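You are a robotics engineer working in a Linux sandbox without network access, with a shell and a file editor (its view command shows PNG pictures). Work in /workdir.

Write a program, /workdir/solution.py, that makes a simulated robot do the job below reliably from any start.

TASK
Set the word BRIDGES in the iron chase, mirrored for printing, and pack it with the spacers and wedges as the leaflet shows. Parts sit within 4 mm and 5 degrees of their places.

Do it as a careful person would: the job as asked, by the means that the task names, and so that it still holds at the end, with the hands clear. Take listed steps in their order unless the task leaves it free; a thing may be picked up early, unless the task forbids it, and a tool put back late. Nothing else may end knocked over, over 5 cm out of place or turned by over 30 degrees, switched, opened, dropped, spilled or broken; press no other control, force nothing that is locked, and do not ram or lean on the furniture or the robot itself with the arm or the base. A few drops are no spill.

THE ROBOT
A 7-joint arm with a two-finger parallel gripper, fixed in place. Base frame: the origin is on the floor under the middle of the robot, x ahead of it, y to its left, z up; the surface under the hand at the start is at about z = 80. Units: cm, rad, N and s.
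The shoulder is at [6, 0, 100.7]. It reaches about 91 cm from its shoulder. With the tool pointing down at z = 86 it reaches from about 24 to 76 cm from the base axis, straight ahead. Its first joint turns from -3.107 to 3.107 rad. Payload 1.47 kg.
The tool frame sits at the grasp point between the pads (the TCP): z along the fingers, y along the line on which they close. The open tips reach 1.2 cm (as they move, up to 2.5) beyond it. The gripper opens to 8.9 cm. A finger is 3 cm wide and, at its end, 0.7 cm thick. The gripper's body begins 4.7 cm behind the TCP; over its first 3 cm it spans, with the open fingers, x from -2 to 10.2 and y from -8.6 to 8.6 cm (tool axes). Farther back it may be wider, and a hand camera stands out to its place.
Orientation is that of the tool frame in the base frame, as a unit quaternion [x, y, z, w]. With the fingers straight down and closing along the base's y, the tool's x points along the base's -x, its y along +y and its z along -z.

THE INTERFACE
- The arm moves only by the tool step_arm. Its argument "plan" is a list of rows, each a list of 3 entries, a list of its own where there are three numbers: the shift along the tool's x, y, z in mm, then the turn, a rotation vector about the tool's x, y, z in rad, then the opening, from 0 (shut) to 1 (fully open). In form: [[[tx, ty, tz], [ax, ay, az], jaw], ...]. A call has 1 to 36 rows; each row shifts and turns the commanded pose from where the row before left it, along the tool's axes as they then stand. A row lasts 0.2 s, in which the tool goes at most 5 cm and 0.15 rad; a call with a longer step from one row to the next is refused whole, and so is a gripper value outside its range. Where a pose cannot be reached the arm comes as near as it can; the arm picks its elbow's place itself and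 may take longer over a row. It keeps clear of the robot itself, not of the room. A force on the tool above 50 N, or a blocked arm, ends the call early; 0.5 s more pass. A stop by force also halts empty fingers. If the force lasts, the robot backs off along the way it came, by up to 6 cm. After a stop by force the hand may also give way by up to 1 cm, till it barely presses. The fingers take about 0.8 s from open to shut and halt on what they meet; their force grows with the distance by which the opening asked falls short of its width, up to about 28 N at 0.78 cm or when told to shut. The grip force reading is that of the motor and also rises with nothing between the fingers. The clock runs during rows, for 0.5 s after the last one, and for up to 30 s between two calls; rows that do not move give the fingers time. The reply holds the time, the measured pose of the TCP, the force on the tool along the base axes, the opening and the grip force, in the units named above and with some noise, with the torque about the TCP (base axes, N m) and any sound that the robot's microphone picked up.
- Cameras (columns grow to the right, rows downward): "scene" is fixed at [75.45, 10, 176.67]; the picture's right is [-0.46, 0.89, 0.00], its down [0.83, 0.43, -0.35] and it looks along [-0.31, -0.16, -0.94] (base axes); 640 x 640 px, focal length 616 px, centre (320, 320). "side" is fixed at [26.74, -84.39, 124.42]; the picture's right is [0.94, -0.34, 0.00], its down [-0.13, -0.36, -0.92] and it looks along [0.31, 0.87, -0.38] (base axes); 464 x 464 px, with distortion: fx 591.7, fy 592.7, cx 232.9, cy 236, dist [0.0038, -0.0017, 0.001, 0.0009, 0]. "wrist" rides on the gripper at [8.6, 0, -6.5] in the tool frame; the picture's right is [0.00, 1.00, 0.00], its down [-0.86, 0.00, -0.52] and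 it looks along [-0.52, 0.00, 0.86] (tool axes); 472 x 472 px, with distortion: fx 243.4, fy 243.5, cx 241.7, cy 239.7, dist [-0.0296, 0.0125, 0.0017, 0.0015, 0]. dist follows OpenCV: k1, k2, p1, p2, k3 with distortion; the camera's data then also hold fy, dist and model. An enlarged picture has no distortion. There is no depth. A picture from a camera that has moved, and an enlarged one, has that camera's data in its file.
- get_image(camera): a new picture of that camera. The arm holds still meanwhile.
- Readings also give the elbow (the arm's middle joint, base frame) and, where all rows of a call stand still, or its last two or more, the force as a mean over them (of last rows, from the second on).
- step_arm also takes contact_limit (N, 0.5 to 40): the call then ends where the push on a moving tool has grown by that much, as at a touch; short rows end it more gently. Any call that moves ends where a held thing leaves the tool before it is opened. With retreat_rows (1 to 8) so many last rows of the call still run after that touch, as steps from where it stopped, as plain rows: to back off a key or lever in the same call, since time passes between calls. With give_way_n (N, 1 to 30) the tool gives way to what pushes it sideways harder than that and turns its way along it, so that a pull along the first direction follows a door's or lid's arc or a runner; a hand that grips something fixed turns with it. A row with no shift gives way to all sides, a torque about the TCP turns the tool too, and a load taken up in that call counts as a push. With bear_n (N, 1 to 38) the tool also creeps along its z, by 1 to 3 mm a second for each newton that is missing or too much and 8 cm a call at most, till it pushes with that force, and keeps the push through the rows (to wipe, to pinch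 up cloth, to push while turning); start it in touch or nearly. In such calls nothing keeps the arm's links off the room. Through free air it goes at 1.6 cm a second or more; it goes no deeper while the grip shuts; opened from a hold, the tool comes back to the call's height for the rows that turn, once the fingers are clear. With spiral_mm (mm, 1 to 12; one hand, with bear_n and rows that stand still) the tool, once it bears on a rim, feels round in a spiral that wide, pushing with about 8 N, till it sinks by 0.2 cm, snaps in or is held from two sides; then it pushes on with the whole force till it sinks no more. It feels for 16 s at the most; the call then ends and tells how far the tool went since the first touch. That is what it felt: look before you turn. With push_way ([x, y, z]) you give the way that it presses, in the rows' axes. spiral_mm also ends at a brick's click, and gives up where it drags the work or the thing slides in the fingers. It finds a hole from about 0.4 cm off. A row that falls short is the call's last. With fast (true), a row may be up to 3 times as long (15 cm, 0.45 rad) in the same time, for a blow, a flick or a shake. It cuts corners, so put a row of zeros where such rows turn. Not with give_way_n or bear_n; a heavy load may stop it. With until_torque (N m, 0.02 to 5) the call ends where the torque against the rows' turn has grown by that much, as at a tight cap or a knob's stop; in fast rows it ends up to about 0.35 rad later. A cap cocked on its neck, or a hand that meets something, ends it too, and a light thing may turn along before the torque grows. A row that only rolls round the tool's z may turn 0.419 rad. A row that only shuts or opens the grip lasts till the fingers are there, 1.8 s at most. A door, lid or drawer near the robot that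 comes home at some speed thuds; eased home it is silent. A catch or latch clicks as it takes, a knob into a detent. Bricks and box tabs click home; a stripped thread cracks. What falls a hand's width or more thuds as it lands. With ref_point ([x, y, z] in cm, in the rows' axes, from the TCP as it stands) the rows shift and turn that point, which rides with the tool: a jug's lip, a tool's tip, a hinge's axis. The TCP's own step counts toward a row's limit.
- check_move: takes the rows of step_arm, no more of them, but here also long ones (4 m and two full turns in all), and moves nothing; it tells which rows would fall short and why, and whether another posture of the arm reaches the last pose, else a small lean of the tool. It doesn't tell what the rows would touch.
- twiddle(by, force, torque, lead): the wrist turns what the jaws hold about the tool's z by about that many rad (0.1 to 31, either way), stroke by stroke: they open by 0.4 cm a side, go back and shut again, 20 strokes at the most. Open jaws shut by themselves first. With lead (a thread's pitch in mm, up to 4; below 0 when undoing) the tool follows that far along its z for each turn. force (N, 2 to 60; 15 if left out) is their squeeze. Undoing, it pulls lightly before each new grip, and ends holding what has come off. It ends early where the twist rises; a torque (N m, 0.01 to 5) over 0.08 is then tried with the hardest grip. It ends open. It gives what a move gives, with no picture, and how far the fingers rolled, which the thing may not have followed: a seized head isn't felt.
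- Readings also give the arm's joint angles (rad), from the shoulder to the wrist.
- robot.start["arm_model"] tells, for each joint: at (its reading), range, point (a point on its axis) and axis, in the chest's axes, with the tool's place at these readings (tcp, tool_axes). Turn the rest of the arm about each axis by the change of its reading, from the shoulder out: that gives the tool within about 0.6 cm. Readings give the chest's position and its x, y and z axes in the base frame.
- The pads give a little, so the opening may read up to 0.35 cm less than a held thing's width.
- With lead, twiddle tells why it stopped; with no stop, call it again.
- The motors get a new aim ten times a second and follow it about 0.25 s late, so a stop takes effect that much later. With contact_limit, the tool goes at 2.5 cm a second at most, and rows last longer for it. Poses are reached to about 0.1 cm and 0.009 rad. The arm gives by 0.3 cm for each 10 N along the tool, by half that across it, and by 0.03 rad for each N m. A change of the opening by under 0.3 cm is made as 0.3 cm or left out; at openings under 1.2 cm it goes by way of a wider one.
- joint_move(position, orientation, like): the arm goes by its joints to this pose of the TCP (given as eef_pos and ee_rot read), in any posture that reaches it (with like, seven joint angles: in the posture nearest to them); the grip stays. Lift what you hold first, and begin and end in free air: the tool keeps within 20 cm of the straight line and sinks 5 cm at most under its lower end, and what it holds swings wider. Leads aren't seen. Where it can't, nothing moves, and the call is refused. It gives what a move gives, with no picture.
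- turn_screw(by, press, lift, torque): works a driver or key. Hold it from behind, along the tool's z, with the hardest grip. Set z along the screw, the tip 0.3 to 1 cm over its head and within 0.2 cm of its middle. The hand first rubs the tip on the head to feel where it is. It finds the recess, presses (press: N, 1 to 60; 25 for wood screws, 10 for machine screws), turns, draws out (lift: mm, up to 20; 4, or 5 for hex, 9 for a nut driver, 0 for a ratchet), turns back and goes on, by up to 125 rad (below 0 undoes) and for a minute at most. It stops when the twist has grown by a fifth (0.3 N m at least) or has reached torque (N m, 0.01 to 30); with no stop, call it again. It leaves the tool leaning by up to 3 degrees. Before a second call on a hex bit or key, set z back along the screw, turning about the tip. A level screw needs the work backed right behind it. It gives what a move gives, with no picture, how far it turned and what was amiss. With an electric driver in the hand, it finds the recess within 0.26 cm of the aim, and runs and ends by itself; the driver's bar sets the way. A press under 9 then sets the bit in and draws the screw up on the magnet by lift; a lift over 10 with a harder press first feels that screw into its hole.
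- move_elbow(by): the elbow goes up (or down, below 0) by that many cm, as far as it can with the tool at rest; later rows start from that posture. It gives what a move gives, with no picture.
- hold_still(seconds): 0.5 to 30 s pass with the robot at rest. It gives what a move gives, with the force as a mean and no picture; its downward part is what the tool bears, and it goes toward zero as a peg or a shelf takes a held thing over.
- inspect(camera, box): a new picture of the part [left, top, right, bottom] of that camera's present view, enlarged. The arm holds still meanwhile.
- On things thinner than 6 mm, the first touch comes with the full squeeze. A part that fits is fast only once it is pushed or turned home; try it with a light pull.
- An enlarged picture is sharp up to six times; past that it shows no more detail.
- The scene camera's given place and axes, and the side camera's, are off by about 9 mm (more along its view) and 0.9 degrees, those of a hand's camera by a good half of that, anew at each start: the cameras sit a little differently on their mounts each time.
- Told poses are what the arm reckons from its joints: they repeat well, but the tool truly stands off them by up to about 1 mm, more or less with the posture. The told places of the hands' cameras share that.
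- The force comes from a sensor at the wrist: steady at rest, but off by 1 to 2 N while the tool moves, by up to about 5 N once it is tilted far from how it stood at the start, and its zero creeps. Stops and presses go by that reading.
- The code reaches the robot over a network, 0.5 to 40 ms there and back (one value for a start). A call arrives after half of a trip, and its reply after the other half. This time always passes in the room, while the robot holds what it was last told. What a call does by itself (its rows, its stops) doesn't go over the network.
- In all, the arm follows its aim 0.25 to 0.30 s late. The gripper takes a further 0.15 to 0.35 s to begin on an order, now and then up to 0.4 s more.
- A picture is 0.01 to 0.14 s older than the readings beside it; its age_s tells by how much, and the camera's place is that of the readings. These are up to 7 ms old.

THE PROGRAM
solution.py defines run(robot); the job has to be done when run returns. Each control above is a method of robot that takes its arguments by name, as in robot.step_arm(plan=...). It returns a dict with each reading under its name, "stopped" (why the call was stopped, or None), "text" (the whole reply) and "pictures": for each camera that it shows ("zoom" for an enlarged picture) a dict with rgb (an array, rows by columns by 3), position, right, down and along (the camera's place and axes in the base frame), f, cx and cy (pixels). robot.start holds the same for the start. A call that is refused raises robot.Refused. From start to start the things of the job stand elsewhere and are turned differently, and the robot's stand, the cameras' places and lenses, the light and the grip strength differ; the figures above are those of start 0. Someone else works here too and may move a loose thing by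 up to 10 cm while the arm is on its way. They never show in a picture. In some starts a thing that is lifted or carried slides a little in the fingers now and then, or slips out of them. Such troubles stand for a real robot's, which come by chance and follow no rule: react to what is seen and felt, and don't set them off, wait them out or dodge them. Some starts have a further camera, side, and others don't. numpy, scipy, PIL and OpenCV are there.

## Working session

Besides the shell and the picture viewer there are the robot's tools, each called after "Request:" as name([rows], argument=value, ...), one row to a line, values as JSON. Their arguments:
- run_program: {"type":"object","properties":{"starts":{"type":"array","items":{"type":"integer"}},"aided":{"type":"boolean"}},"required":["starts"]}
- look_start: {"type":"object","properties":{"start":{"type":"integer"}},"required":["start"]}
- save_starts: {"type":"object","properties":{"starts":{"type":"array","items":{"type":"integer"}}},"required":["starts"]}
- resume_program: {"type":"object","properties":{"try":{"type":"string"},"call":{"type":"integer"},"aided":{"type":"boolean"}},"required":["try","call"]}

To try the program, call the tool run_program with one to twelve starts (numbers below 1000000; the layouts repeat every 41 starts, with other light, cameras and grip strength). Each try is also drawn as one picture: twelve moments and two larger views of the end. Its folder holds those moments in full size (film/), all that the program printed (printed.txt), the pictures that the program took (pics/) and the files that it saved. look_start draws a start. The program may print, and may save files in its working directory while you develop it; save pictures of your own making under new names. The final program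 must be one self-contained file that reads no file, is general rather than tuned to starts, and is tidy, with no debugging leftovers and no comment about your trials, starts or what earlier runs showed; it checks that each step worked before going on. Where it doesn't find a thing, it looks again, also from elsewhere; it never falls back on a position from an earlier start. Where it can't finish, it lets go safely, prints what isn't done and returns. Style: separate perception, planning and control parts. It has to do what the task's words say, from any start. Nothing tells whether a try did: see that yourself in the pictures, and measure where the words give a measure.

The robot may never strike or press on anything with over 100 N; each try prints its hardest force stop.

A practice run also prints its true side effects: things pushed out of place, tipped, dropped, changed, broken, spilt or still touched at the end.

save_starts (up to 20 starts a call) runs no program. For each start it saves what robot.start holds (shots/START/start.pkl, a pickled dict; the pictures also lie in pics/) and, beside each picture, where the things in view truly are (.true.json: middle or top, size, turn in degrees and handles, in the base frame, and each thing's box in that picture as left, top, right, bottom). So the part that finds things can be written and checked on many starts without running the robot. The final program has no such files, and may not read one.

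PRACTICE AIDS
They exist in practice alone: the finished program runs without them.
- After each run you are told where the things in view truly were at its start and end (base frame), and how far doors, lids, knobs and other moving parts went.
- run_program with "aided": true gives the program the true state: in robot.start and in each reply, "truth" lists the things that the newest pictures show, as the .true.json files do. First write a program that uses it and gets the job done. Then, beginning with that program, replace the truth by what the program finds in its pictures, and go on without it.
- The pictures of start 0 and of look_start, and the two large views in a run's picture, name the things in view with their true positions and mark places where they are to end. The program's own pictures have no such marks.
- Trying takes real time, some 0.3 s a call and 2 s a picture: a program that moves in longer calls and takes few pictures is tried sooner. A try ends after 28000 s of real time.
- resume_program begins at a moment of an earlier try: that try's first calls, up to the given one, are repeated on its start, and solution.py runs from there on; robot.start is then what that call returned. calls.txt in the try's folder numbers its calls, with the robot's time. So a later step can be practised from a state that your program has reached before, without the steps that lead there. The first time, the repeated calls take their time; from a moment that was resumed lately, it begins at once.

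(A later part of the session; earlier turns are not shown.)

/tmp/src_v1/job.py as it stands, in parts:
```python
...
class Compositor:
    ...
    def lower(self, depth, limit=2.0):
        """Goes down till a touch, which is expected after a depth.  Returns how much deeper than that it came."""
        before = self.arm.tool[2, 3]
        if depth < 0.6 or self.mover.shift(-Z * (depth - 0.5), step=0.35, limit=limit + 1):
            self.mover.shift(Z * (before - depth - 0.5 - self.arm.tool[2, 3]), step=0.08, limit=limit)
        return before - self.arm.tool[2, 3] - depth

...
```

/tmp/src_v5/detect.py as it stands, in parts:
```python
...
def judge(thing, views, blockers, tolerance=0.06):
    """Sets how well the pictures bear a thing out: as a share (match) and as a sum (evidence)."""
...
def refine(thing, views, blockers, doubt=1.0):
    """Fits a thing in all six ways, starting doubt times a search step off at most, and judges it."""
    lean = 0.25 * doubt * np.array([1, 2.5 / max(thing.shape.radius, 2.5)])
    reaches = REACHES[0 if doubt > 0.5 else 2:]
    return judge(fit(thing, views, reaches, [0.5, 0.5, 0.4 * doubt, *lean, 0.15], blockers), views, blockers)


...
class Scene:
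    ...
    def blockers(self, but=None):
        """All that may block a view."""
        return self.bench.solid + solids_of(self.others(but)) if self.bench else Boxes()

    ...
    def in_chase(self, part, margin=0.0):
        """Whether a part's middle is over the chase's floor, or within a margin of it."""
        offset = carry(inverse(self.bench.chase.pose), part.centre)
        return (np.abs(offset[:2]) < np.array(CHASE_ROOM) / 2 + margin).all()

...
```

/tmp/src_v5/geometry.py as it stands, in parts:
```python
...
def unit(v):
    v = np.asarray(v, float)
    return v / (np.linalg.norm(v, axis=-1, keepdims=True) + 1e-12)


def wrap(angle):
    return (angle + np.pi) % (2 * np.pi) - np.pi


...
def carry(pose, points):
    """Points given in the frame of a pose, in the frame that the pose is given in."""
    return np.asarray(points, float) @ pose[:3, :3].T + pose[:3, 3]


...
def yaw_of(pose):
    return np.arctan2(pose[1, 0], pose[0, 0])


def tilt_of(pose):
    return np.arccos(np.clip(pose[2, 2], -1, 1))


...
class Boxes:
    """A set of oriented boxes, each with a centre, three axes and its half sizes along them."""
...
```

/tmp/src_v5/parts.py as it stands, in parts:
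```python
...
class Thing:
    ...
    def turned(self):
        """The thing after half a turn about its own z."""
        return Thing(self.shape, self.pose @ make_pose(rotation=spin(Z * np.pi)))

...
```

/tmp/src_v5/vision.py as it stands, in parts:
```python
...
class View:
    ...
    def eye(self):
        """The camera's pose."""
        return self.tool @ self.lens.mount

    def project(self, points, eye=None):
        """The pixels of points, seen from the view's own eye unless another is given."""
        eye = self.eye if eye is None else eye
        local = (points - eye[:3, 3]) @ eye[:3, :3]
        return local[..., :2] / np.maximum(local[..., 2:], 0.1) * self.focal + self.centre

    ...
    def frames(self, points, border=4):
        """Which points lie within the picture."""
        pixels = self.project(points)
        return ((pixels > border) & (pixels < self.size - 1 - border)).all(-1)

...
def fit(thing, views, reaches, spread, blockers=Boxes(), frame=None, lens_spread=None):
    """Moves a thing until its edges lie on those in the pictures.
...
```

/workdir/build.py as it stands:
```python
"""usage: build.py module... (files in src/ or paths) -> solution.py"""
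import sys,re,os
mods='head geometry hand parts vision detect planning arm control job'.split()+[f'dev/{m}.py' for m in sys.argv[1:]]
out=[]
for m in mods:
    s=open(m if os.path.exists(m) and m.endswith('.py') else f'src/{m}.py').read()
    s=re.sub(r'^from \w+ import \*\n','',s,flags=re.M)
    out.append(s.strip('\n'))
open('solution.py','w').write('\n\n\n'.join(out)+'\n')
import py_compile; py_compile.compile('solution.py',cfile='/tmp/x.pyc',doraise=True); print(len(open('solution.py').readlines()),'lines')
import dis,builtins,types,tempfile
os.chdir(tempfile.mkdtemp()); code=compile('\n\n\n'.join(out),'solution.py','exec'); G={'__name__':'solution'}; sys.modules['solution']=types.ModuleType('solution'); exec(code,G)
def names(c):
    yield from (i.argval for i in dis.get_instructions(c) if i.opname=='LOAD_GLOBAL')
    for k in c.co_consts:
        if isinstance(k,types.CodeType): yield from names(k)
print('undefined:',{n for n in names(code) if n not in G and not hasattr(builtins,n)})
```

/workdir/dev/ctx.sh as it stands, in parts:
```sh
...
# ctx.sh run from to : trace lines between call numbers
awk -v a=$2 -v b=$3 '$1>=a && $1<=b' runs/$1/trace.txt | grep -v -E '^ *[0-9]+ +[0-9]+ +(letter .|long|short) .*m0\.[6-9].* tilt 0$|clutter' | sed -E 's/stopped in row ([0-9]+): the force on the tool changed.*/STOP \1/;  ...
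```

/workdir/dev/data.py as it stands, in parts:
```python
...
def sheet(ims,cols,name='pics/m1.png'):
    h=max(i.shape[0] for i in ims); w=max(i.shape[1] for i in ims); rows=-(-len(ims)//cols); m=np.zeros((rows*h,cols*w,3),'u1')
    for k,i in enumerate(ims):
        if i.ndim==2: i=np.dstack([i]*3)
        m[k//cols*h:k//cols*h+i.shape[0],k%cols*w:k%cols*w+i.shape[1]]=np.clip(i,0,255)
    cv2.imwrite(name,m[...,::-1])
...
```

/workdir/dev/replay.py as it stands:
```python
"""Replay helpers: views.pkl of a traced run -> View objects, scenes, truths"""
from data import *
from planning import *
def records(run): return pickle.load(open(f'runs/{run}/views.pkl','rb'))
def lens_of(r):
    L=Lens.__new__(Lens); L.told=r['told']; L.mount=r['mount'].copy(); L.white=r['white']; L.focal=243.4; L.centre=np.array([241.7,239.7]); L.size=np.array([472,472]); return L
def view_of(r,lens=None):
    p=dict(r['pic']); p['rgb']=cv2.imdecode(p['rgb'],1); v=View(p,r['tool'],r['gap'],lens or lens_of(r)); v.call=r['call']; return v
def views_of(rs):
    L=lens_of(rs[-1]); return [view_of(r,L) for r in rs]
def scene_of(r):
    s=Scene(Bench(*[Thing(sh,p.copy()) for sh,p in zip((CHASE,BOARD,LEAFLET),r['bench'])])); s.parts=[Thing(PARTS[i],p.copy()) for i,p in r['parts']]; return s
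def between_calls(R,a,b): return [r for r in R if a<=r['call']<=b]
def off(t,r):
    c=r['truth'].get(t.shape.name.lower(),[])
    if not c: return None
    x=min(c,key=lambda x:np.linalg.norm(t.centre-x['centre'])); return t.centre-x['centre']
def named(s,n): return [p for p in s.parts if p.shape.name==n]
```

```bash
cd /workdir; cat > dev/u13.py <<'E'
from replay import *
import glob
acc={}
def rect(v,pose,o,u,w,nu,nw,res=60):
    a,b=np.meshgrid(np.linspace(-nu,nu,int(2*nu*res)),np.linspace(nw,-nw,int(2*nw*res)))
    P=carry(pose,o+a[...,None]*u+b[...,None]*w); px=v.project(P).astype('f4')
    return cv2.remap(v.rgb/v.lens.white,px[...,0],px[...,1],cv2.INTER_LINEAR)
for run in sorted(glob.glob('runs/01[789]_*'))[:16]:
    R=records(run[5:])
    for r in R:
        if r['bench'] is None or not 6<r['radius']<8 or r['gap']>1: continue
        s=scene_of(r); v=None
        for L in 'SI':
            for p in named(s,'letter '+L):
                tr=r['truth'].get('letter '+L.lower(),[None])[0]
                if not tr or tilt_of(p.pose)>.05 or s.in_chase(p,1) or np.linalg.norm(p.centre-tr['centre'])>.4: continue
                v=v or view_of(r)
                if not v.frames(p.centre,90): continue
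                if abs(wrap(yaw_of(p.pose)-np.radians(tr['yaw'])))>1.5: p=p.turned()
                p=refine(p,[v],s.blockers(p)*0 if 0 else Boxes(),.3) if 0 else fit(p,[v],[.2,.15,.1,.08],[.3,.3,0,0,0,.05])
                if judge(p,[v],Boxes()).match<.7: continue
                w=p.shape.size[0]/2
                acc.setdefault((L,'top'),[]).append(rect(v,p.pose,Z*2.3,X,Y,1.6,2.3))
                for nm,n,u,d in (('+y',Y,-X,2),('-y',-Y,X,2),('+x',X,Y,w),('-x',-X,-Y,w)):
                    if unit(v.eye[:3,3]-p.centre)@(p.pose[:3,:3]@n)>.3: acc.setdefault((L,nm),[]).append(rect(v,p.pose,Z*1.1+n*d,u,Z,2.3,1.4))
ims=[]
for L in 'SI':
    t=np.mean(acc[L,'top'],0); ims+=[t,t[::-1,::-1],128+4*(t-t[::-1,::-1]),t*0]
    for nm in ('+y','-y','+x','-x'): ims.append(np.mean(acc[L,nm],0)*1.5 if (L,nm) in acc else t*0)
print({k:len(v) for k,v in acc.items()}); sheet(ims,4)
E
python3 dev/u13.py
```

```text
{('I', 'top'): 29, ('I', '-x'): 8, ('I', '+y'): 4, ('S', 'top'): 28, ('S', '+x'): 7, ('S', '-y'): 9, ('I', '-y'): 8, ('S', '-x'): 8, ('S', '+y'): 4, ('I', '+x'): 6}
```

View /workdir/pics/m1.png

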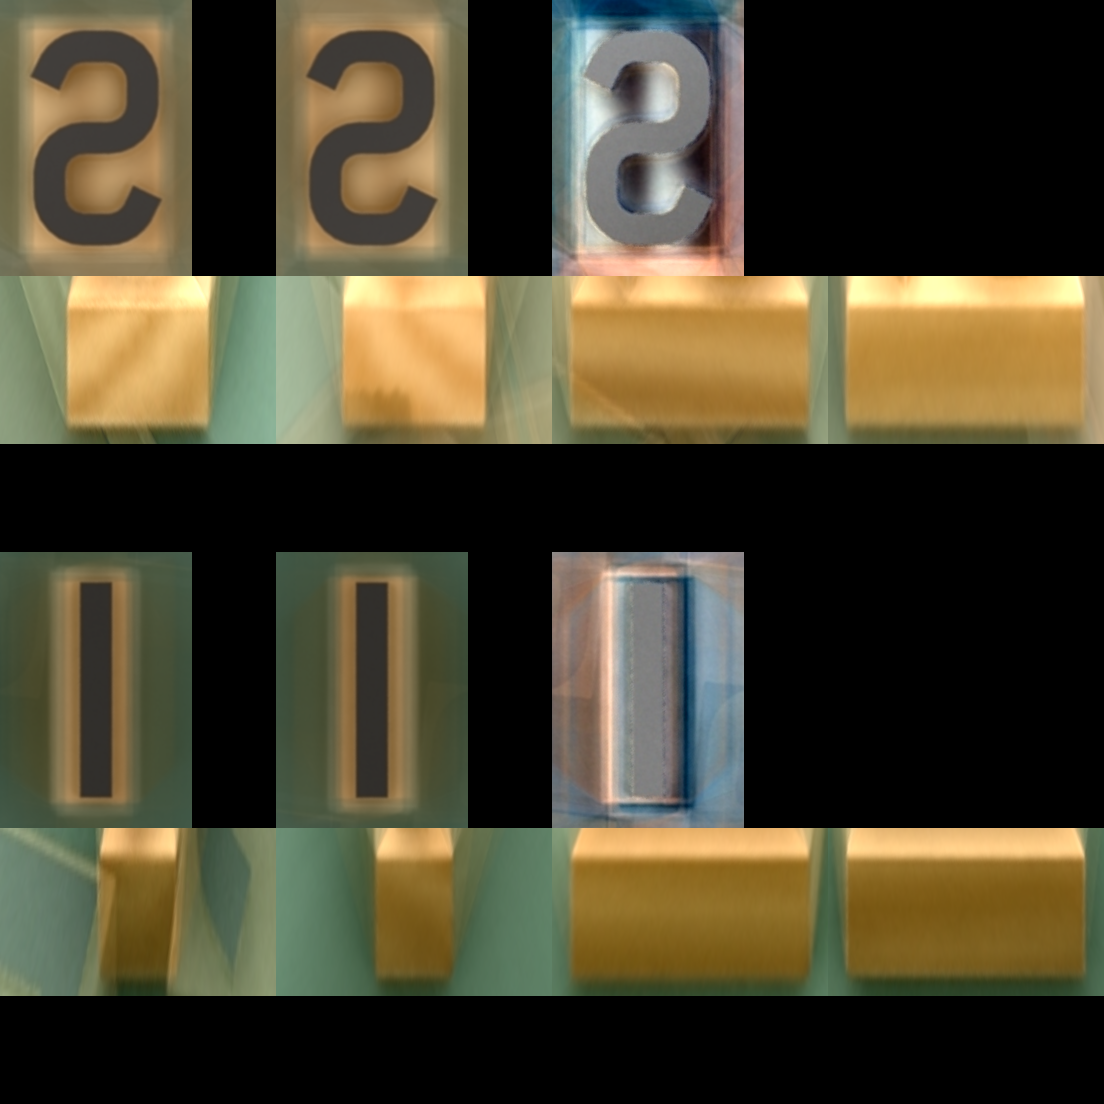

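Request:
run_program(starts=[20,21,22,23,24,25])

```text
start 20: the program ran to its end; ended at 918 s after 665 calls; force stops 0; side effects: none; picture: runs/021_start20/film.png
truly, at the start (base frame, cm): long spacer middle [70.6, -27.8, 82.3], turned -90.0 degrees; letter b block middle [59.1, 22.1, 82.7], turned 107.0 degrees; letter r block middle [72.4, 20.8, 82.7], turned -162.0 degrees; letter i block middle [65.2, 16.8, 82.7], turned 22.0 degrees; letter d block middle [49.3, 25.3, 81.2], turned -67.0 degrees; letter g block middle [60.2, 14.5, 82.7], turned -174.0 degrees; letter e block middle [78.9, 21.5, 81.2], turned -5.0 degrees; letter s block middle [60.8, -40.1, 81.9], turned -41.0 degrees; short spacer middle [60.7, -21.0, 82.3], turned 93.0 degrees; long spacer middle [65.9, -27.8, 82.3], turned -90.0 degrees; short wedge middle [57.5, 3.4, 83.4], turned -90.0 degrees; long wedge middle [55.8, -21.4, 83.4], turned -60.0 degrees
truly, at the end (base frame, cm): long spacer middle [65.4, -4.1, 82.7], turned -89.0 degrees; letter b block middle [68.1, -12.8, 83.1], turned -90.0 degrees; letter r block middle [68.1, -10.1, 83.1], turned -90.0 degrees; letter i block middle [68.1, -8.1, 83.1], turned 90.0 degrees; letter d block middle [68.1, -6.1, 83.1], turned -90.0 degrees; letter g block middle [68.1, -3.2, 83.1], turned -90.0 degrees; letter e block middle [68.1, -0.7, 83.1], turned -90.0 degrees; letter s block middle [68.1, 1.6, 83.1], turned -90.0 degrees; short spacer middle [68.1, 3.5, 82.7], turned -180.0 degrees; long spacer middle [70.8, -4.1, 82.7], turned -90.0 degrees; short wedge middle [68.0, 5.0, 83.8], turned 180.0 degrees; long wedge middle [63.9, -4.1, 83.8], turned -90.0 degrees; typesetting board middle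 [64.1, -4.1, 80.7], turned -90.0 degrees; iron chase middle [67.3, -4.1, 82.1], turned -90.0 degrees
truly, parts that move: label printer print key slides from 0 (shut) to 3 (open) mm: -0 at the start, -0 to -0 on the way, -0 at the end
BRIDGES is set and packed.

start 21: the program ran to its end; ended at 2041 s after 1456 calls; force stops 0; side effects: none; picture: runs/021_start21/film.png
truly, at the start (base frame, cm): long spacer middle [60.6, -27.8, 82.3], turned -90.0 degrees; letter b block middle [45.4, 17.7, 82.7], turned 113.0 degrees; letter r block middle [56.9, 23.0, 82.7], turned 180.0 degrees; letter i block middle [53.4, 12.2, 82.7], turned -27.0 degrees; letter d block middle [48.9, 31.7, 82.0], turned 170.0 degrees; letter g block middle [50.9, 21.3, 82.7], turned 159.0 degrees; letter e block middle [66.2, 23.3, 81.2], turned 172.0 degrees; letter s block middle [48.8, -18.3, 82.7], turned -23.0 degrees; short spacer middle [48.2, -34.6, 82.3], turned 83.0 degrees; long spacer middle [55.9, -27.8, 82.3], turned -90.0 degrees; short wedge middle [48.1, 5.7, 83.4], turned 81.0 degrees; long wedge middle [47.5, -9.1, 83.4], turned -90.0 degrees; typesetting board middle [54.1, -4.1, 80.7], turned -90.0 degrees; iron chase middle [57.3, -4.1, 82.1], turned -90.0 degrees
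truly, at the end (base frame, cm): long spacer middle [60.8, -4.1, 82.7], turned -90.0 degrees; letter b block middle [58.2, -12.8, 83.1], turned -90.0 degrees; letter r block middle [58.2, -10.1, 83.1], turned -90.0 degrees; letter i block middle [58.2, -8.1, 83.1], turned -90.0 degrees; letter d block middle [58.2, -6.1, 83.1], turned -90.0 degrees; letter g block middle [58.2, -3.2, 83.1], turned -90.0 degrees; letter e block middle [58.2, -0.7, 83.1], turned -90.0 degrees; letter s block middle [58.2, 1.6, 83.1], turned 90.0 degrees; short spacer middle [58.2, 3.5, 82.7], turned 0.0 degrees; long spacer middle [55.4, -4.1, 82.7], turned -90.0 degrees; short wedge middle [58.1, 5.2, 83.8], turned 0.0 degrees; long wedge middle [54.0, -4.1, 83.8], turned 90.0 degrees; typesetting board middle [54.1, -4.1, 80.7], turned -90.0 degrees; iron chase middle [57.3, -4.1, 82.1], turned -90.0 degrees; printing forme leaflet middle [74.4, -5.5, 93.3], turned -90.0 degrees
truly, parts that move: label printer print key slides from 0 (shut) to 3 (open) mm: -0 at the start, -0 to -0 on the way, -0 at the end; booklet stapler lever turns from 0 (shut) to 48 (open) degrees: -0 at the start, -0 to -0 on the way, -0 at the end; label printer delete key slides from 0 (shut) to 3 (open) mm: -0 at the start, -0 to -0 on the way, -0 at the end; embossing press lever turns from 0 (shut) to 48 (open) degrees: -0 at the start, -0 to -0 on the way, -0 at the end
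Looking again: the long spacer cannot be taken.
Looking again: the long spacer cannot be taken.
Looking again: the long spacer cannot be taken.
BRIDGES is set and packed.

start 22: the program ran to its end; ended at 749 s after 575 calls; force stops 0; side effects: none; picture: runs/021_start22/film.png
truly, at the start (base frame, cm): long spacer middle [65.6, -17.8, 82.3], turned -90.0 degrees; letter b block middle [50.4, 29.4, 82.7], turned -117.0 degrees; letter r block middle [73.9, 31.0, 81.2], turned -127.0 degrees; letter i block middle [59.0, 23.9, 82.7], turned -162.0 degrees; letter d block middle [50.1, 37.5, 82.7], turned 33.0 degrees; letter g block middle [54.6, 22.9, 82.7], turned -87.0 degrees; letter e block middle [66.3, 30.1, 82.7], turned -82.0 degrees; letter s block middle [54.9, -18.0, 82.7], turned -142.0 degrees; short spacer middle [53.8, -23.7, 82.3], turned -16.0 degrees; long spacer middle [60.9, -17.8, 82.3], turned -90.0 degrees; short wedge middle [52.5, 13.4, 83.4], turned -90.0 degrees; long wedge middle [52.5, 0.9, 83.4], turned -90.0 degrees; typesetting board middle [59.1, 5.9, 80.7], turned -90.0 degrees; iron chase middle [62.3, 5.9, 82.1], turned -90.0 degrees; printing forme leaflet middle [79.4, 4.5, 93.3], turned -90.0 degrees; booklet middle [65.0, -41.0, 80.3], turned -97.0 degrees
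truly, at the end (base frame, cm): long spacer middle [44.5, 13.7, 80.8], turned 91.0 degrees; letter b block middle [50.4, 29.4, 82.7], turned -117.0 degrees; letter r block middle [73.9, 31.0, 81.2], turned -127.0 degrees; letter i block middle [59.0, 23.9, 82.7], turned -162.0 degrees; letter d block middle [50.1, 37.5, 82.7], turned 33.0 degrees; letter g block middle [54.6, 22.9, 82.7], turned -87.0 degrees; letter e block middle [66.3, 30.1, 82.7], turned -82.0 degrees; letter s block middle [54.9, -18.0, 82.7], turned -142.0 degrees; short spacer middle [53.8, -23.7, 82.3], turned -16.0 degrees; long spacer middle [60.9, -17.8, 82.3], turned -90.0 degrees; short wedge middle [52.5, 13.4, 83.4], turned -90.0 degrees; long wedge middle [52.5, 0.9, 83.4], turned -90.0 degrees; typesetting board middle [59.1, 5.9, 80.7], turned -90.0 degrees; iron chase middle [62.3, 5.9, 82.1], turned -90.0 degrees; printing forme leaflet middle [79.4, 4.5, 93.3], turned -90.0 degrees
truly, parts that move: label printer print key slides from 0 (shut) to 3 (open) mm: -0 at the start, -0 to -0 on the way, -0 at the end; booklet stapler lever turns from 0 (shut) to 48 (open) degrees: -0 at the start, -0 to -0 on the way, -0 at the end; embossing press lever turns from 0 (shut) to 48 (open) degrees: -0 at the start, -0 to -0 on the way, -0 at the end
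Looking again: the far spacer has slid in the fingers.
Looking again: the far spacer has slid in the fingers.
Looking again: the far spacer has slid in the fingers.
Looking again: the far spacer has slid in the fingers.
Looking again: the far spacer has slid in the fingers.
Looking again: the far spacer has slid in the fingers.
Looking again: the far spacer has slid in the fingers.
Looking again: the far spacer has slid in the fingers.
Looking again: the far spacer has slid in the fingers.
Looking again: the far spacer has slid in the fingers.
Looking again: the far spacer has slid in the fingers.
Looking again: the far spacer has slid in the fingers.
Not in place: far spacer, letter B, letter R, letter I, letter D, letter G, letter E, letter S, short spacer, near spacer, long wedge, short wedge.

start 23: the program ran to its end; ended at 1018 s after 757 calls; force stops 0; side effects: none; picture: runs/021_start23/film.png
truly, at the start (base frame, cm): long spacer middle [64.2, -23.3, 82.3], turned -89.0 degrees; letter b block middle [49.7, 29.2, 82.7], turned 135.0 degrees; letter r block middle [67.0, 34.1, 82.7], turned 9.0 degrees; letter i block middle [60.2, 19.2, 82.7], turned -76.0 degrees; letter d block middle [50.8, 38.1, 81.2], turned -95.0 degrees; letter g block middle [50.4, 19.7, 82.7], turned 148.0 degrees; letter e block middle [71.8, 27.5, 81.1], turned 53.0 degrees; letter s block middle [50.1, -20.2, 82.7], turned -6.0 degrees; short spacer middle [54.4, -32.9, 82.3], turned 21.0 degrees; long spacer middle [60.9, -22.8, 82.3], turned -90.0 degrees; short wedge middle [52.5, 8.4, 83.4], turned -90.0 degrees; long wedge middle [52.5, -4.1, 83.4], turned -90.0 degrees
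truly, at the end (base frame, cm): long spacer middle [60.4, 0.9, 82.7], turned -89.0 degrees; letter b block middle [63.1, -7.8, 83.1], turned -90.0 degrees; letter r block middle [63.1, -5.1, 83.1], turned -90.0 degrees; letter i block middle [63.1, -3.1, 83.1], turned -90.0 degrees; letter d block middle [63.1, -1.1, 83.1], turned -90.0 degrees; letter g block middle [63.1, 1.8, 83.1], turned -90.0 degrees; letter e block middle [63.1, 4.4, 83.1], turned -90.0 degrees; letter s block middle [63.1, 6.7, 83.1], turned -90.0 degrees; short spacer middle [63.1, 8.6, 82.7], turned -180.0 degrees; long spacer middle [65.8, 0.9, 82.7], turned -90.0 degrees; short wedge middle [63.1, 10.2, 83.8], turned -180.0 degrees; long wedge middle [59.0, 0.9, 83.8], turned -90.0 degrees; typesetting board middle [59.1, 0.9, 80.7], turned -90.0 degrees; iron chase middle [62.3, 0.9, 82.1], turned -90.0 degrees; printing forme leaflet middle [79.4, -0.5, 93.3], turned -90.0 degrees
truly, parts that move: embossing press lever turns from 0 (shut) to 48 (open) degrees: -0 at the start, -0 to -0 on the way, -0 at the end; label printer print key slides from 0 (shut) to 3 (open) mm: -0 at the start, -0 to -0 on the way, -0 at the end
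Looking again: the short spacer slipped out.
BRIDGES is set and packed.

start 24: the program ran to its end; ended at 2015 s after 1416 calls; force stops 0; side effects: none; picture: runs/021_start24/film.png
truly, at the start (base frame, cm): long spacer middle [65.6, -17.8, 82.3], turned -90.0 degrees; letter b block middle [51.9, 33.5, 82.7], turned -29.0 degrees; letter r block middle [66.1, 39.2, 82.7], turned 43.0 degrees; letter i block middle [58.4, 22.9, 82.7], turned 161.0 degrees; letter d block middle [46.9, 37.5, 81.2], turned -47.0 degrees; letter g block middle [49.8, 24.8, 82.7], turned -90.0 degrees; letter e block middle [59.5, 29.6, 82.7], turned -113.0 degrees; letter s block middle [51.5, -12.8, 82.7], turned -151.0 degrees; short spacer middle [70.4, -22.6, 80.6], turned 61.0 degrees; long spacer middle [50.9, -26.3, 82.3], turned -4.0 degrees; short wedge middle [52.5, 13.4, 83.4], turned -90.0 degrees; long wedge middle [52.5, 0.9, 83.4], turned -90.0 degrees
truly, at the end (base frame, cm): long spacer middle [65.8, 5.9, 82.7], turned -90.0 degrees; letter b block middle [63.1, -2.8, 83.1], turned -90.0 degrees; letter r block middle [63.1, -0.2, 83.1], turned -90.0 degrees; letter i block middle [63.1, 1.8, 83.1], turned -90.0 degrees; letter d block middle [63.1, 3.9, 83.1], turned -90.0 degrees; letter g block middle [63.1, 6.7, 83.1], turned -90.0 degrees; letter e block middle [63.1, 9.3, 83.1], turned -90.0 degrees; letter s block middle [63.1, 11.6, 83.1], turned -90.0 degrees; short spacer middle [63.1, 13.5, 82.7], turned 0.0 degrees; long spacer middle [60.4, 5.9, 82.7], turned -90.0 degrees; short wedge middle [63.2, 15.1, 83.8], turned -180.0 degrees; long wedge middle [59.0, 5.9, 83.8], turned 90.0 degrees; typesetting board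 middle [59.1, 5.9, 80.7], turned -90.0 degrees; iron chase middle [62.3, 5.9, 82.1], turned -90.0 degrees; printing forme leaflet middle [79.4, 4.5, 93.3], turned -90.0 degrees
truly, parts that move: label printer print key slides from 0 (shut) to 3 (open) mm: -0 at the start, -0 to -0 on the way, -0 at the end; booklet stapler lever turns from 0 (shut) to 48 (open) degrees: -0 at the start, -0 to -0 on the way, -0 at the end; label printer delete key slides from 0 (shut) to 3 (open) mm: -0 at the start, -0 to -0 on the way, -0 at the end
BRIDGES is set and packed.

start 25: the program ran to its end; ended at 874 s after 645 calls; force stops 0; side effects: none; picture: runs/021_start25/film.png
truly, at the start (base frame, cm): long spacer middle [70.6, -17.8, 82.3], turned -90.0 degrees; letter b block middle [59.6, 29.4, 82.7], turned -86.0 degrees; letter r block middle [76.8, 38.0, 81.2], turned -94.0 degrees; letter i block middle [68.6, 22.9, 82.7], turned -88.0 degrees; letter d block middle [57.5, 42.8, 81.2], turned 176.0 degrees; letter g block middle [55.4, 25.0, 82.7], turned -141.0 degrees; letter e block middle [64.9, 30.5, 82.7], turned 9.0 degrees; letter s block middle [55.8, -23.6, 82.7], turned -55.0 degrees; short spacer middle [59.4, -23.7, 82.3], turned -67.0 degrees; long spacer middle [56.2, -13.0, 82.3], turned -172.0 degrees; short wedge middle [57.5, 13.4, 83.4], turned -90.0 degrees; long wedge middle [54.9, -8.1, 83.4], turned 1.0 degrees; typesetting board middle [64.1, 5.9, 80.7], turned -90.0 degrees; iron chase middle [67.3, 5.9, 82.1], turned -90.0 degrees
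truly, at the end (base frame, cm): long spacer middle [70.8, 5.9, 82.7], turned -90.0 degrees; letter b block middle [68.1, -2.8, 83.1], turned -90.0 degrees; letter r block middle [68.1, -0.1, 83.1], turned -90.0 degrees; letter i block middle [68.1, 1.9, 83.1], turned -90.0 degrees; letter d block middle [68.1, 3.9, 83.1], turned -90.0 degrees; letter g block middle [68.1, 6.8, 83.1], turned -90.0 degrees; letter e block middle [68.1, 9.3, 83.1], turned -90.0 degrees; letter s block middle [68.1, 11.6, 83.1], turned 90.0 degrees; short spacer middle [68.1, 13.5, 82.7], turned 0.0 degrees; long spacer middle [65.4, 5.9, 82.7], turned -89.0 degrees; short wedge middle [68.1, 15.1, 83.8], turned -180.0 degrees; long wedge middle [63.9, 5.9, 83.8], turned 90.0 degrees; typesetting board middle [64.1, 5.9, 80.7], turned -90.0 degrees; iron chase middle [67.3, 5.9, 82.1], turned -90.0 degrees
truly, parts that move: embossing press lever turns from 0 (shut) to 48 (open) degrees: -0 at the start, -0 to -0 on the way, -0 at the end; label printer print key slides from 0 (shut) to 3 (open) mm: -0 at the start, -0 to -0 on the way, -0 at the end
BRIDGES is set and packed.
```

```bash
cd /workdir; python3 build.py trace; ls runs/021_start22/pics | wc -l; sed -n 1,5p runs/021_start22/calls.txt
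```

```text
2445 lines
undefined: set()
244
1 1.4 s step_arm
2 1.4 s check_move
3 7.5 s step_arm
4 8.6 s joint_move
5 8.7 s check_move
```

Request:
run_program(starts=[21,22,24], aided=true)

```text
start 21: the program ran to its end; ended at 1396 s after 1030 calls; force stops 0; side effects: none; picture: runs/022_start21/film.png
truly, at the start (base frame, cm): long spacer middle [60.6, -27.8, 82.3], turned -90.0 degrees; letter b block middle [45.4, 17.7, 82.7], turned 113.0 degrees; letter r block middle [56.9, 23.0, 82.7], turned 180.0 degrees; letter i block middle [53.4, 12.2, 82.7], turned -27.0 degrees; letter d block middle [48.9, 31.7, 82.0], turned 170.0 degrees; letter g block middle [50.9, 21.3, 82.7], turned 159.0 degrees; letter e block middle [66.2, 23.3, 81.2], turned 172.0 degrees; letter s block middle [48.8, -18.3, 82.7], turned -23.0 degrees; short spacer middle [48.2, -34.6, 82.3], turned 83.0 degrees; long spacer middle [55.9, -27.8, 82.3], turned -90.0 degrees; short wedge middle [48.1, 5.7, 83.4], turned 81.0 degrees; long wedge middle [47.5, -9.1, 83.4], turned -90.0 degrees; typesetting board middle [54.1, -4.1, 80.7], turned -90.0 degrees; iron chase middle [57.3, -4.1, 82.1], turned -90.0 degrees
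truly, at the end (base frame, cm): long spacer middle [39.5, 23.8, 80.8], turned 90.0 degrees; letter b block middle [55.1, -19.1, 82.7], turned -90.0 degrees; letter r block middle [39.6, -32.1, 81.2], turned -180.0 degrees; letter i block middle [59.2, 25.9, 82.7], turned 0.0 degrees; letter d block middle [55.1, -31.6, 82.7], turned 180.0 degrees; letter g block middle [47.1, -34.0, 82.7], turned -90.0 degrees; letter e block middle [53.1, 20.9, 82.7], turned -180.0 degrees; letter s block middle [47.1, 20.9, 82.7], turned 0.0 degrees; short spacer middle [47.1, -26.5, 82.3], turned -60.0 degrees; long spacer middle [49.0, -1.6, 82.3], turned -90.0 degrees; short wedge middle [51.1, 13.4, 83.4], turned 0.0 degrees; long wedge middle [49.0, -19.2, 83.4], turned 120.0 degrees; typesetting board middle [54.1, -4.1, 80.7], turned -90.0 degrees; iron chase middle [57.3, -4.1, 82.1], turned -90.0 degrees; printing forme leaflet middle [74.4, -5.5, 93.3], turned -90.0 degrees
truly, parts that move: label printer print key slides from 0 (shut) to 3 (open) mm: -0 at the start, -0 to -0 on the way, -0 at the end; booklet stapler lever turns from 0 (shut) to 48 (open) degrees: -0 at the start, -0 to -0 on the way, -0 at the end; label printer delete key slides from 0 (shut) to 3 (open) mm: -0 at the start, -0 to -0 on the way, -0 at the end; embossing press lever turns from 0 (shut) to 48 (open) degrees: -0 at the start, -0 to -0 on the way, -0 at the end
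Looking again: the fingers did not close on the short spacer as they should.
Not in place: far spacer, letter B, letter R, letter I, letter D, letter G, letter E, letter S, short spacer, near spacer, long wedge, short wedge.
calls 1030 t 1396.3 cpu 134

start 22: the program ran to its end; ended at 1070 s after 812 calls; force stops 0; side effects: none; picture: runs/022_start22/film.png
truly, at the start (base frame, cm): long spacer middle [65.6, -17.8, 82.3], turned -90.0 degrees; letter b block middle [50.4, 29.4, 82.7], turned -117.0 degrees; letter r block middle [73.9, 31.0, 81.2], turned -127.0 degrees; letter i block middle [59.0, 23.9, 82.7], turned -162.0 degrees; letter d block middle [50.1, 37.5, 82.7], turned 33.0 degrees; letter g block middle [54.6, 22.9, 82.7], turned -87.0 degrees; letter e block middle [66.3, 30.1, 82.7], turned -82.0 degrees; letter s block middle [54.9, -18.0, 82.7], turned -142.0 degrees; short spacer middle [53.8, -23.7, 82.3], turned -16.0 degrees; long spacer middle [60.9, -17.8, 82.3], turned -90.0 degrees; short wedge middle [52.5, 13.4, 83.4], turned -90.0 degrees; long wedge middle [52.5, 0.9, 83.4], turned -90.0 degrees; typesetting board middle [59.1, 5.9, 80.7], turned -90.0 degrees; iron chase middle [62.3, 5.9, 82.1], turned -90.0 degrees; printing forme leaflet middle [79.4, 4.5, 93.3], turned -90.0 degrees; booklet middle [65.0, -41.0, 80.3], turned -97.0 degrees
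truly, at the end (base frame, cm): long spacer middle [65.8, 6.0, 82.7], turned -90.0 degrees; letter b block middle [63.1, -2.8, 83.1], turned -90.0 degrees; letter r block middle [63.1, -0.1, 83.1], turned -90.0 degrees; letter i block middle [63.1, 1.9, 83.1], turned -90.0 degrees; letter d block middle [63.1, 3.9, 83.1], turned -90.0 degrees; letter g block middle [63.1, 6.8, 83.1], turned -90.0 degrees; letter e block middle [63.1, 9.3, 83.1], turned -90.0 degrees; letter s block middle [63.1, 11.6, 83.1], turned -90.0 degrees; short spacer middle [63.1, 13.6, 82.7], turned 0.0 degrees; long spacer middle [60.4, 6.0, 82.7], turned -89.0 degrees; short wedge middle [63.1, 15.1, 83.8], turned 1.0 degrees; long wedge middle [59.0, 6.0, 83.8], turned -90.0 degrees; typesetting board middle [59.1, 5.9, 80.7], turned -90.0 degrees; iron chase middle [62.3, 5.9, 82.1], turned -90.0 degrees; printing forme leaflet middle [79.4, 4.5, 93.3], turned -90.0 degrees
truly, parts that move: label printer print key slides from 0 (shut) to 3 (open) mm: -0 at the start, -0 to -0 on the way, -0 at the end; booklet stapler lever turns from 0 (shut) to 48 (open) degrees: -0 at the start, -0 to -0 on the way, -0 at the end; embossing press lever turns from 0 (shut) to 48 (open) degrees: -0 at the start, -0 to -0 on the way, -0 at the end
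Looking again: the far spacer has slid in the fingers.
Looking again: the far spacer has slid in the fingers.
Looking again: the letter D has slid in the fingers.
Looking again: the letter E is no longer there.
Looking again: the short spacer slipped out.
Looking again: the short wedge slipped out.
BRIDGES is set and packed.
calls 812 t 1070.5 cpu 420

start 24: the program ran to its end; ended at 967 s after 686 calls; force stops 0; side effects: none; picture: runs/022_start24/film.png
truly, at the start (base frame, cm): long spacer middle [65.6, -17.8, 82.3], turned -90.0 degrees; letter b block middle [51.9, 33.5, 82.7], turned -29.0 degrees; letter r block middle [66.1, 39.2, 82.7], turned 43.0 degrees; letter i block middle [58.4, 22.9, 82.7], turned 161.0 degrees; letter d block middle [46.9, 37.5, 81.2], turned -47.0 degrees; letter g block middle [49.8, 24.8, 82.7], turned -90.0 degrees; letter e block middle [59.5, 29.6, 82.7], turned -113.0 degrees; letter s block middle [51.5, -12.8, 82.7], turned -151.0 degrees; short spacer middle [70.4, -22.6, 80.6], turned 61.0 degrees; long spacer middle [50.9, -26.3, 82.3], turned -4.0 degrees; short wedge middle [52.5, 13.4, 83.4], turned -90.0 degrees; long wedge middle [52.5, 0.9, 83.4], turned -90.0 degrees
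truly, at the end (base frame, cm): long spacer middle [65.8, 5.9, 82.7], turned -90.0 degrees; letter b block middle [63.1, -2.8, 83.1], turned -90.0 degrees; letter r block middle [63.1, -0.1, 83.1], turned -90.0 degrees; letter i block middle [63.1, 1.9, 83.1], turned 90.0 degrees; letter d block middle [63.1, 3.9, 83.1], turned -90.0 degrees; letter g block middle [63.1, 6.8, 83.1], turned -90.0 degrees; letter e block middle [63.1, 9.3, 83.1], turned -90.0 degrees; letter s block middle [63.1, 11.6, 83.1], turned -90.0 degrees; short spacer middle [63.1, 13.5, 82.7], turned -180.0 degrees; long spacer middle [60.4, 5.9, 82.7], turned -89.0 degrees; short wedge middle [63.0, 15.0, 83.8], turned -180.0 degrees; long wedge middle [58.9, 5.9, 83.8], turned -90.0 degrees; typesetting board middle [59.1, 5.9, 80.7], turned -90.0 degrees; iron chase middle [62.3, 5.9, 82.1], turned -90.0 degrees; printing forme leaflet middle [79.4, 4.5, 93.3], turned -90.0 degrees
truly, parts that move: label printer print key slides from 0 (shut) to 3 (open) mm: -0 at the start, -0 to -0 on the way, -0 at the end; booklet stapler lever turns from 0 (shut) to 48 (open) degrees: -0 at the start, -0 to -0 on the way, -0 at the end; label printer delete key slides from 0 (shut) to 3 (open) mm: -0 at the start, -0 to -0 on the way, -0 at the end
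BRIDGES is set and packed.
calls 685 t 966.9 cpu 118
```

```bash
cd /workdir; awk '$1<=200' runs/022_start21/trace.txt | sed -E 's/stopped in row ([0-9]+): the force on the tool changed.*/STOP \1/; s/ +/ /g' | cut -c1-190 | head -70
```

```text
 0 0 find_bench
 4 9 joint_move [ 0. -0.4 -0. 1.9 -0. 1.7 0. ]
 37 48 survey
 101 89 long wedge [47.56 -9.08 83.32] yaw 90 tilt 0 m0.77/15 true-off [ 0.06 0.02 -0.08] yaw -90.0 tilt 0
 101 89 short wedge [48.15 5.73 83.26] yaw 81 tilt 1 m0.63/7 true-off [ 0.05 0.03 -0.14] yaw 81.0 tilt 0
 101 89 long spacer [ 55.96 -27.81 82.27] yaw 90 tilt 0 m0.77/17 true-off [ 0.06 -0.01 -0.03] yaw -90.0 tilt 0
 101 89 long spacer [ 60.63 -27.79 82.21] yaw 90 tilt 2 m0.79/13 true-off [ 0.03 0.01 -0.09] yaw -90.0 tilt 0
 101 89 short spacer [ 48.25 -34.6 82.26] yaw 83 tilt 1 m0.74/10 true-off [ 0.05 0. -0.04] yaw 83.0 tilt 0
 101 89 letter R [56.96 23.06 82.65] yaw 180 tilt 1 m0.76/23 true-off [ 0.06 0.06 -0.05] yaw 180.0 tilt 0
 101 89 letter G [50.96 21.34 82.56] yaw 159 tilt 1 m0.74/21 true-off [ 0.06 0.04 -0.14] yaw 159.0 tilt 0
 101 89 letter B [45.47 17.73 82.57] yaw 113 tilt 1 m0.70/20 true-off [ 0.07 0.03 -0.13] yaw 113.0 tilt 0
 101 89 letter S [ 48.85 -18.27 82.54] yaw 157 tilt 1 m0.75/18 true-off [ 0.05 0.03 -0.16] yaw -23.0 tilt 0
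 101 89 letter E [66.28 23.32 81.03] yaw 172 tilt 1 m0.66/17 true-off [ 0.08 0.02 -0.17] yaw 172.0 tilt 0
 101 89 letter I [53.45 12.24 82.63] yaw 153 tilt 0 m0.75/17 true-off [ 0.05 0.04 -0.07] yaw -27.0 tilt 0
 101 89 letter D [48.96 31.68 81.93] yaw 170 tilt 30 m0.67/21 true-off [ 0.06 -0.02 -0.07] yaw 170.0 tilt 29
 101 89 clutter [[72.0, 36.0], [74.0, 36.0]] 2
 101 89 advance far spacer long spacer
 101 89 examine long spacer
 107 124 long spacer [ 60.63 -27.8 82.31] yaw 90 tilt 0 m0.76/22 true-off [0.03 0. 0.01] yaw -90.0 tilt 0 2 views
 107 124 pick long spacer
 113 135 > 13r lim 4 at [60.65, -27.88, 84.9] F [0.1, -0.1, 0.3] gap 2.48 
 115 137 gap 1.3 open 2.5 stance [ 60.63 -27.84 87.9 1.57 -0. 0. ] q [-1.3 1.3 1.6 1.4 -1.4 1.7 -1.4]
 115 137 set_in far spacer
 118 141 held [-0.02 -0. 0.05] [ 0. -1.7 0. ] long spacer [58.98 -3.65 86.1 ] yaw -90 tilt 1 m0.86/8 true-off [ 0.08 -0.05 -0.1 ] yaw -90.0 tilt 3
 118 141 chase True [-0.01 -0.06] -0.0 m0.76
 120 144 > 10r lim 2.5 at [59.0, -3.96, 86.27] F [-0.1, -0.2, 0.5] gap 1.3 
 121 147 > 15r lim 1.3 at [58.97, -4.46, 86.21] F [0.3, 0.5, 0.4] gap 1.3 STOP 12
 123 150 > 7r lim 3 at [59.0, -4.3, 85.72] F [0.5, 0.6, 0.1] gap 1.3 
 124 151 > 4r lim 2 at [58.98, -4.22, 85.75] F [0.4, -0.5, 0.3] gap 1.3 
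 125 153 > 17r lim 2 at [59.0, -4.19, 85.56] F [0.2, -0.1, 1.1] gap 1.3 STOP 7
 127 155 > 14r lim 2 at [59.0, -4.19, 85.56] F [0.2, -0.3, 1.4] gap 1.3 STOP 4
 129 157 > 14r lim 2 at [59.0, -4.19, 85.55] F [-0.1, -0.2, 1.6] gap 1.3 STOP 4
 132 161 snug long spacer far spacer
 136 165 > 9r lim 3 at [56.52, -4.09, 84.71] F [0.2, -0.1, 0.6] gap 0.0 
 137 168 > 9r lim 3.2 at [58.33, -4.07, 84.8] F [-0.1, 0.0, 0.4] gap 0.0 
 138 170 > 16r lim 1.2 at [58.86, -4.06, 84.79] F [-0.4, 0.2, 0.4] gap 0.0 STOP 10
 139 172 check_forme
 145 177 chase True [0. 0.03] -0.0 m0.76
 145 177 FORME far spacer -0.02,0.03
 145 177 advance letter B letter B
 145 177 examine letter B
 151 183 letter B [45.45 17.7 82.66] yaw 113 tilt 0 m0.82/27 true-off [ 0.05 0. -0.04] yaw 113.0 tilt 0 2 views
 151 183 pick letter B
 157 197 > 13r lim 4 at [45.6, 17.33, 85.09] F [0.4, 0.0, 0.6] gap 4.64 
 159 200 gap 4.0 open 4.6 stance [45.61 17.31 88.06 -1.16 -0. 0. ] q [-1.1 0.4 1.6 2.3 -0.5 0.9 2. ]
 159 200 set_in letter B
 162 205 held [-0.01 -0. -0.05] [ 0. 0.1 -0. ] letter B [ 56.94 -12.18 86.03] yaw -90 tilt 0 m0.58/13 true-off [0.04 0.02 0.03] yaw -90.0 tilt 0
 162 205 chase True [0.02 0. ] 0.3 m0.75
 164 209 > 10r lim 2.5 at [57.04, -11.82, 85.94] F [0.1, 0.2, 0.4] gap 4.0 
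 165 212 > 13r lim 1.3 at [57.02, -12.34, 85.89] F [-0.2, 0.7, 0.1] gap 4.0 STOP 12
 167 215 > 18r lim 2 at [57.05, -12.34, 85.48] F [-0.1, 0.3, 0.9] gap 4.0 STOP 10
 170 218 snug letter B letter B
 174 223 > 9r lim 3 at [53.29, -12.8, 85.49] F [0.3, 0.3, 0.5] gap 0.0 
 175 225 > 6r lim 3.2 at [54.45, -12.78, 85.5] F [0.6, 0.0, 0.5] gap 0.0 
 176 227 > 15r lim 1.2 at [54.85, -12.78, 85.47] F [0.2, 0.4, 0.2] gap 0.0 STOP 9
 177 229 check_forme
 183 234 chase True [-0.02 -0.01] -0.3 m0.83
 183 234 FORME far spacer -0.00,0.02 | B -0.08,0.03 m0.65
 183 234 advance letter R letter R
 183 234 examine letter R
 189 240 letter R [56.92 23.03 82.68] yaw 180 tilt 0 m0.82/28 true-off [ 0.02 0.03 -0.02] yaw 180.0 tilt 0 2 views
 189 240 pick letter R
 195 252 > 13r lim 4 at [57.25, 23.01, 84.98] F [0.3, 0.2, 0.4] gap 5.15 
 197 255 gap 4.0 open 5.2 stance [57.3 23.03 88.04 -0. 0. 0. ] q [-0.5 0.8 1.2 1.7 -0.8 1.2 0.9]
 197 255 set_in letter R
 200 259 held [-0.01 0. -0.02] [ 0. -0. 0.] letter R [56.89 -9.57 86.08] yaw -90 tilt 0 m0.58/13 true-off [-0.01 0.03 0.08] yaw -90.0 tilt 0
 200 259 chase True [0.02 0. ] 0.3 m0.71
```

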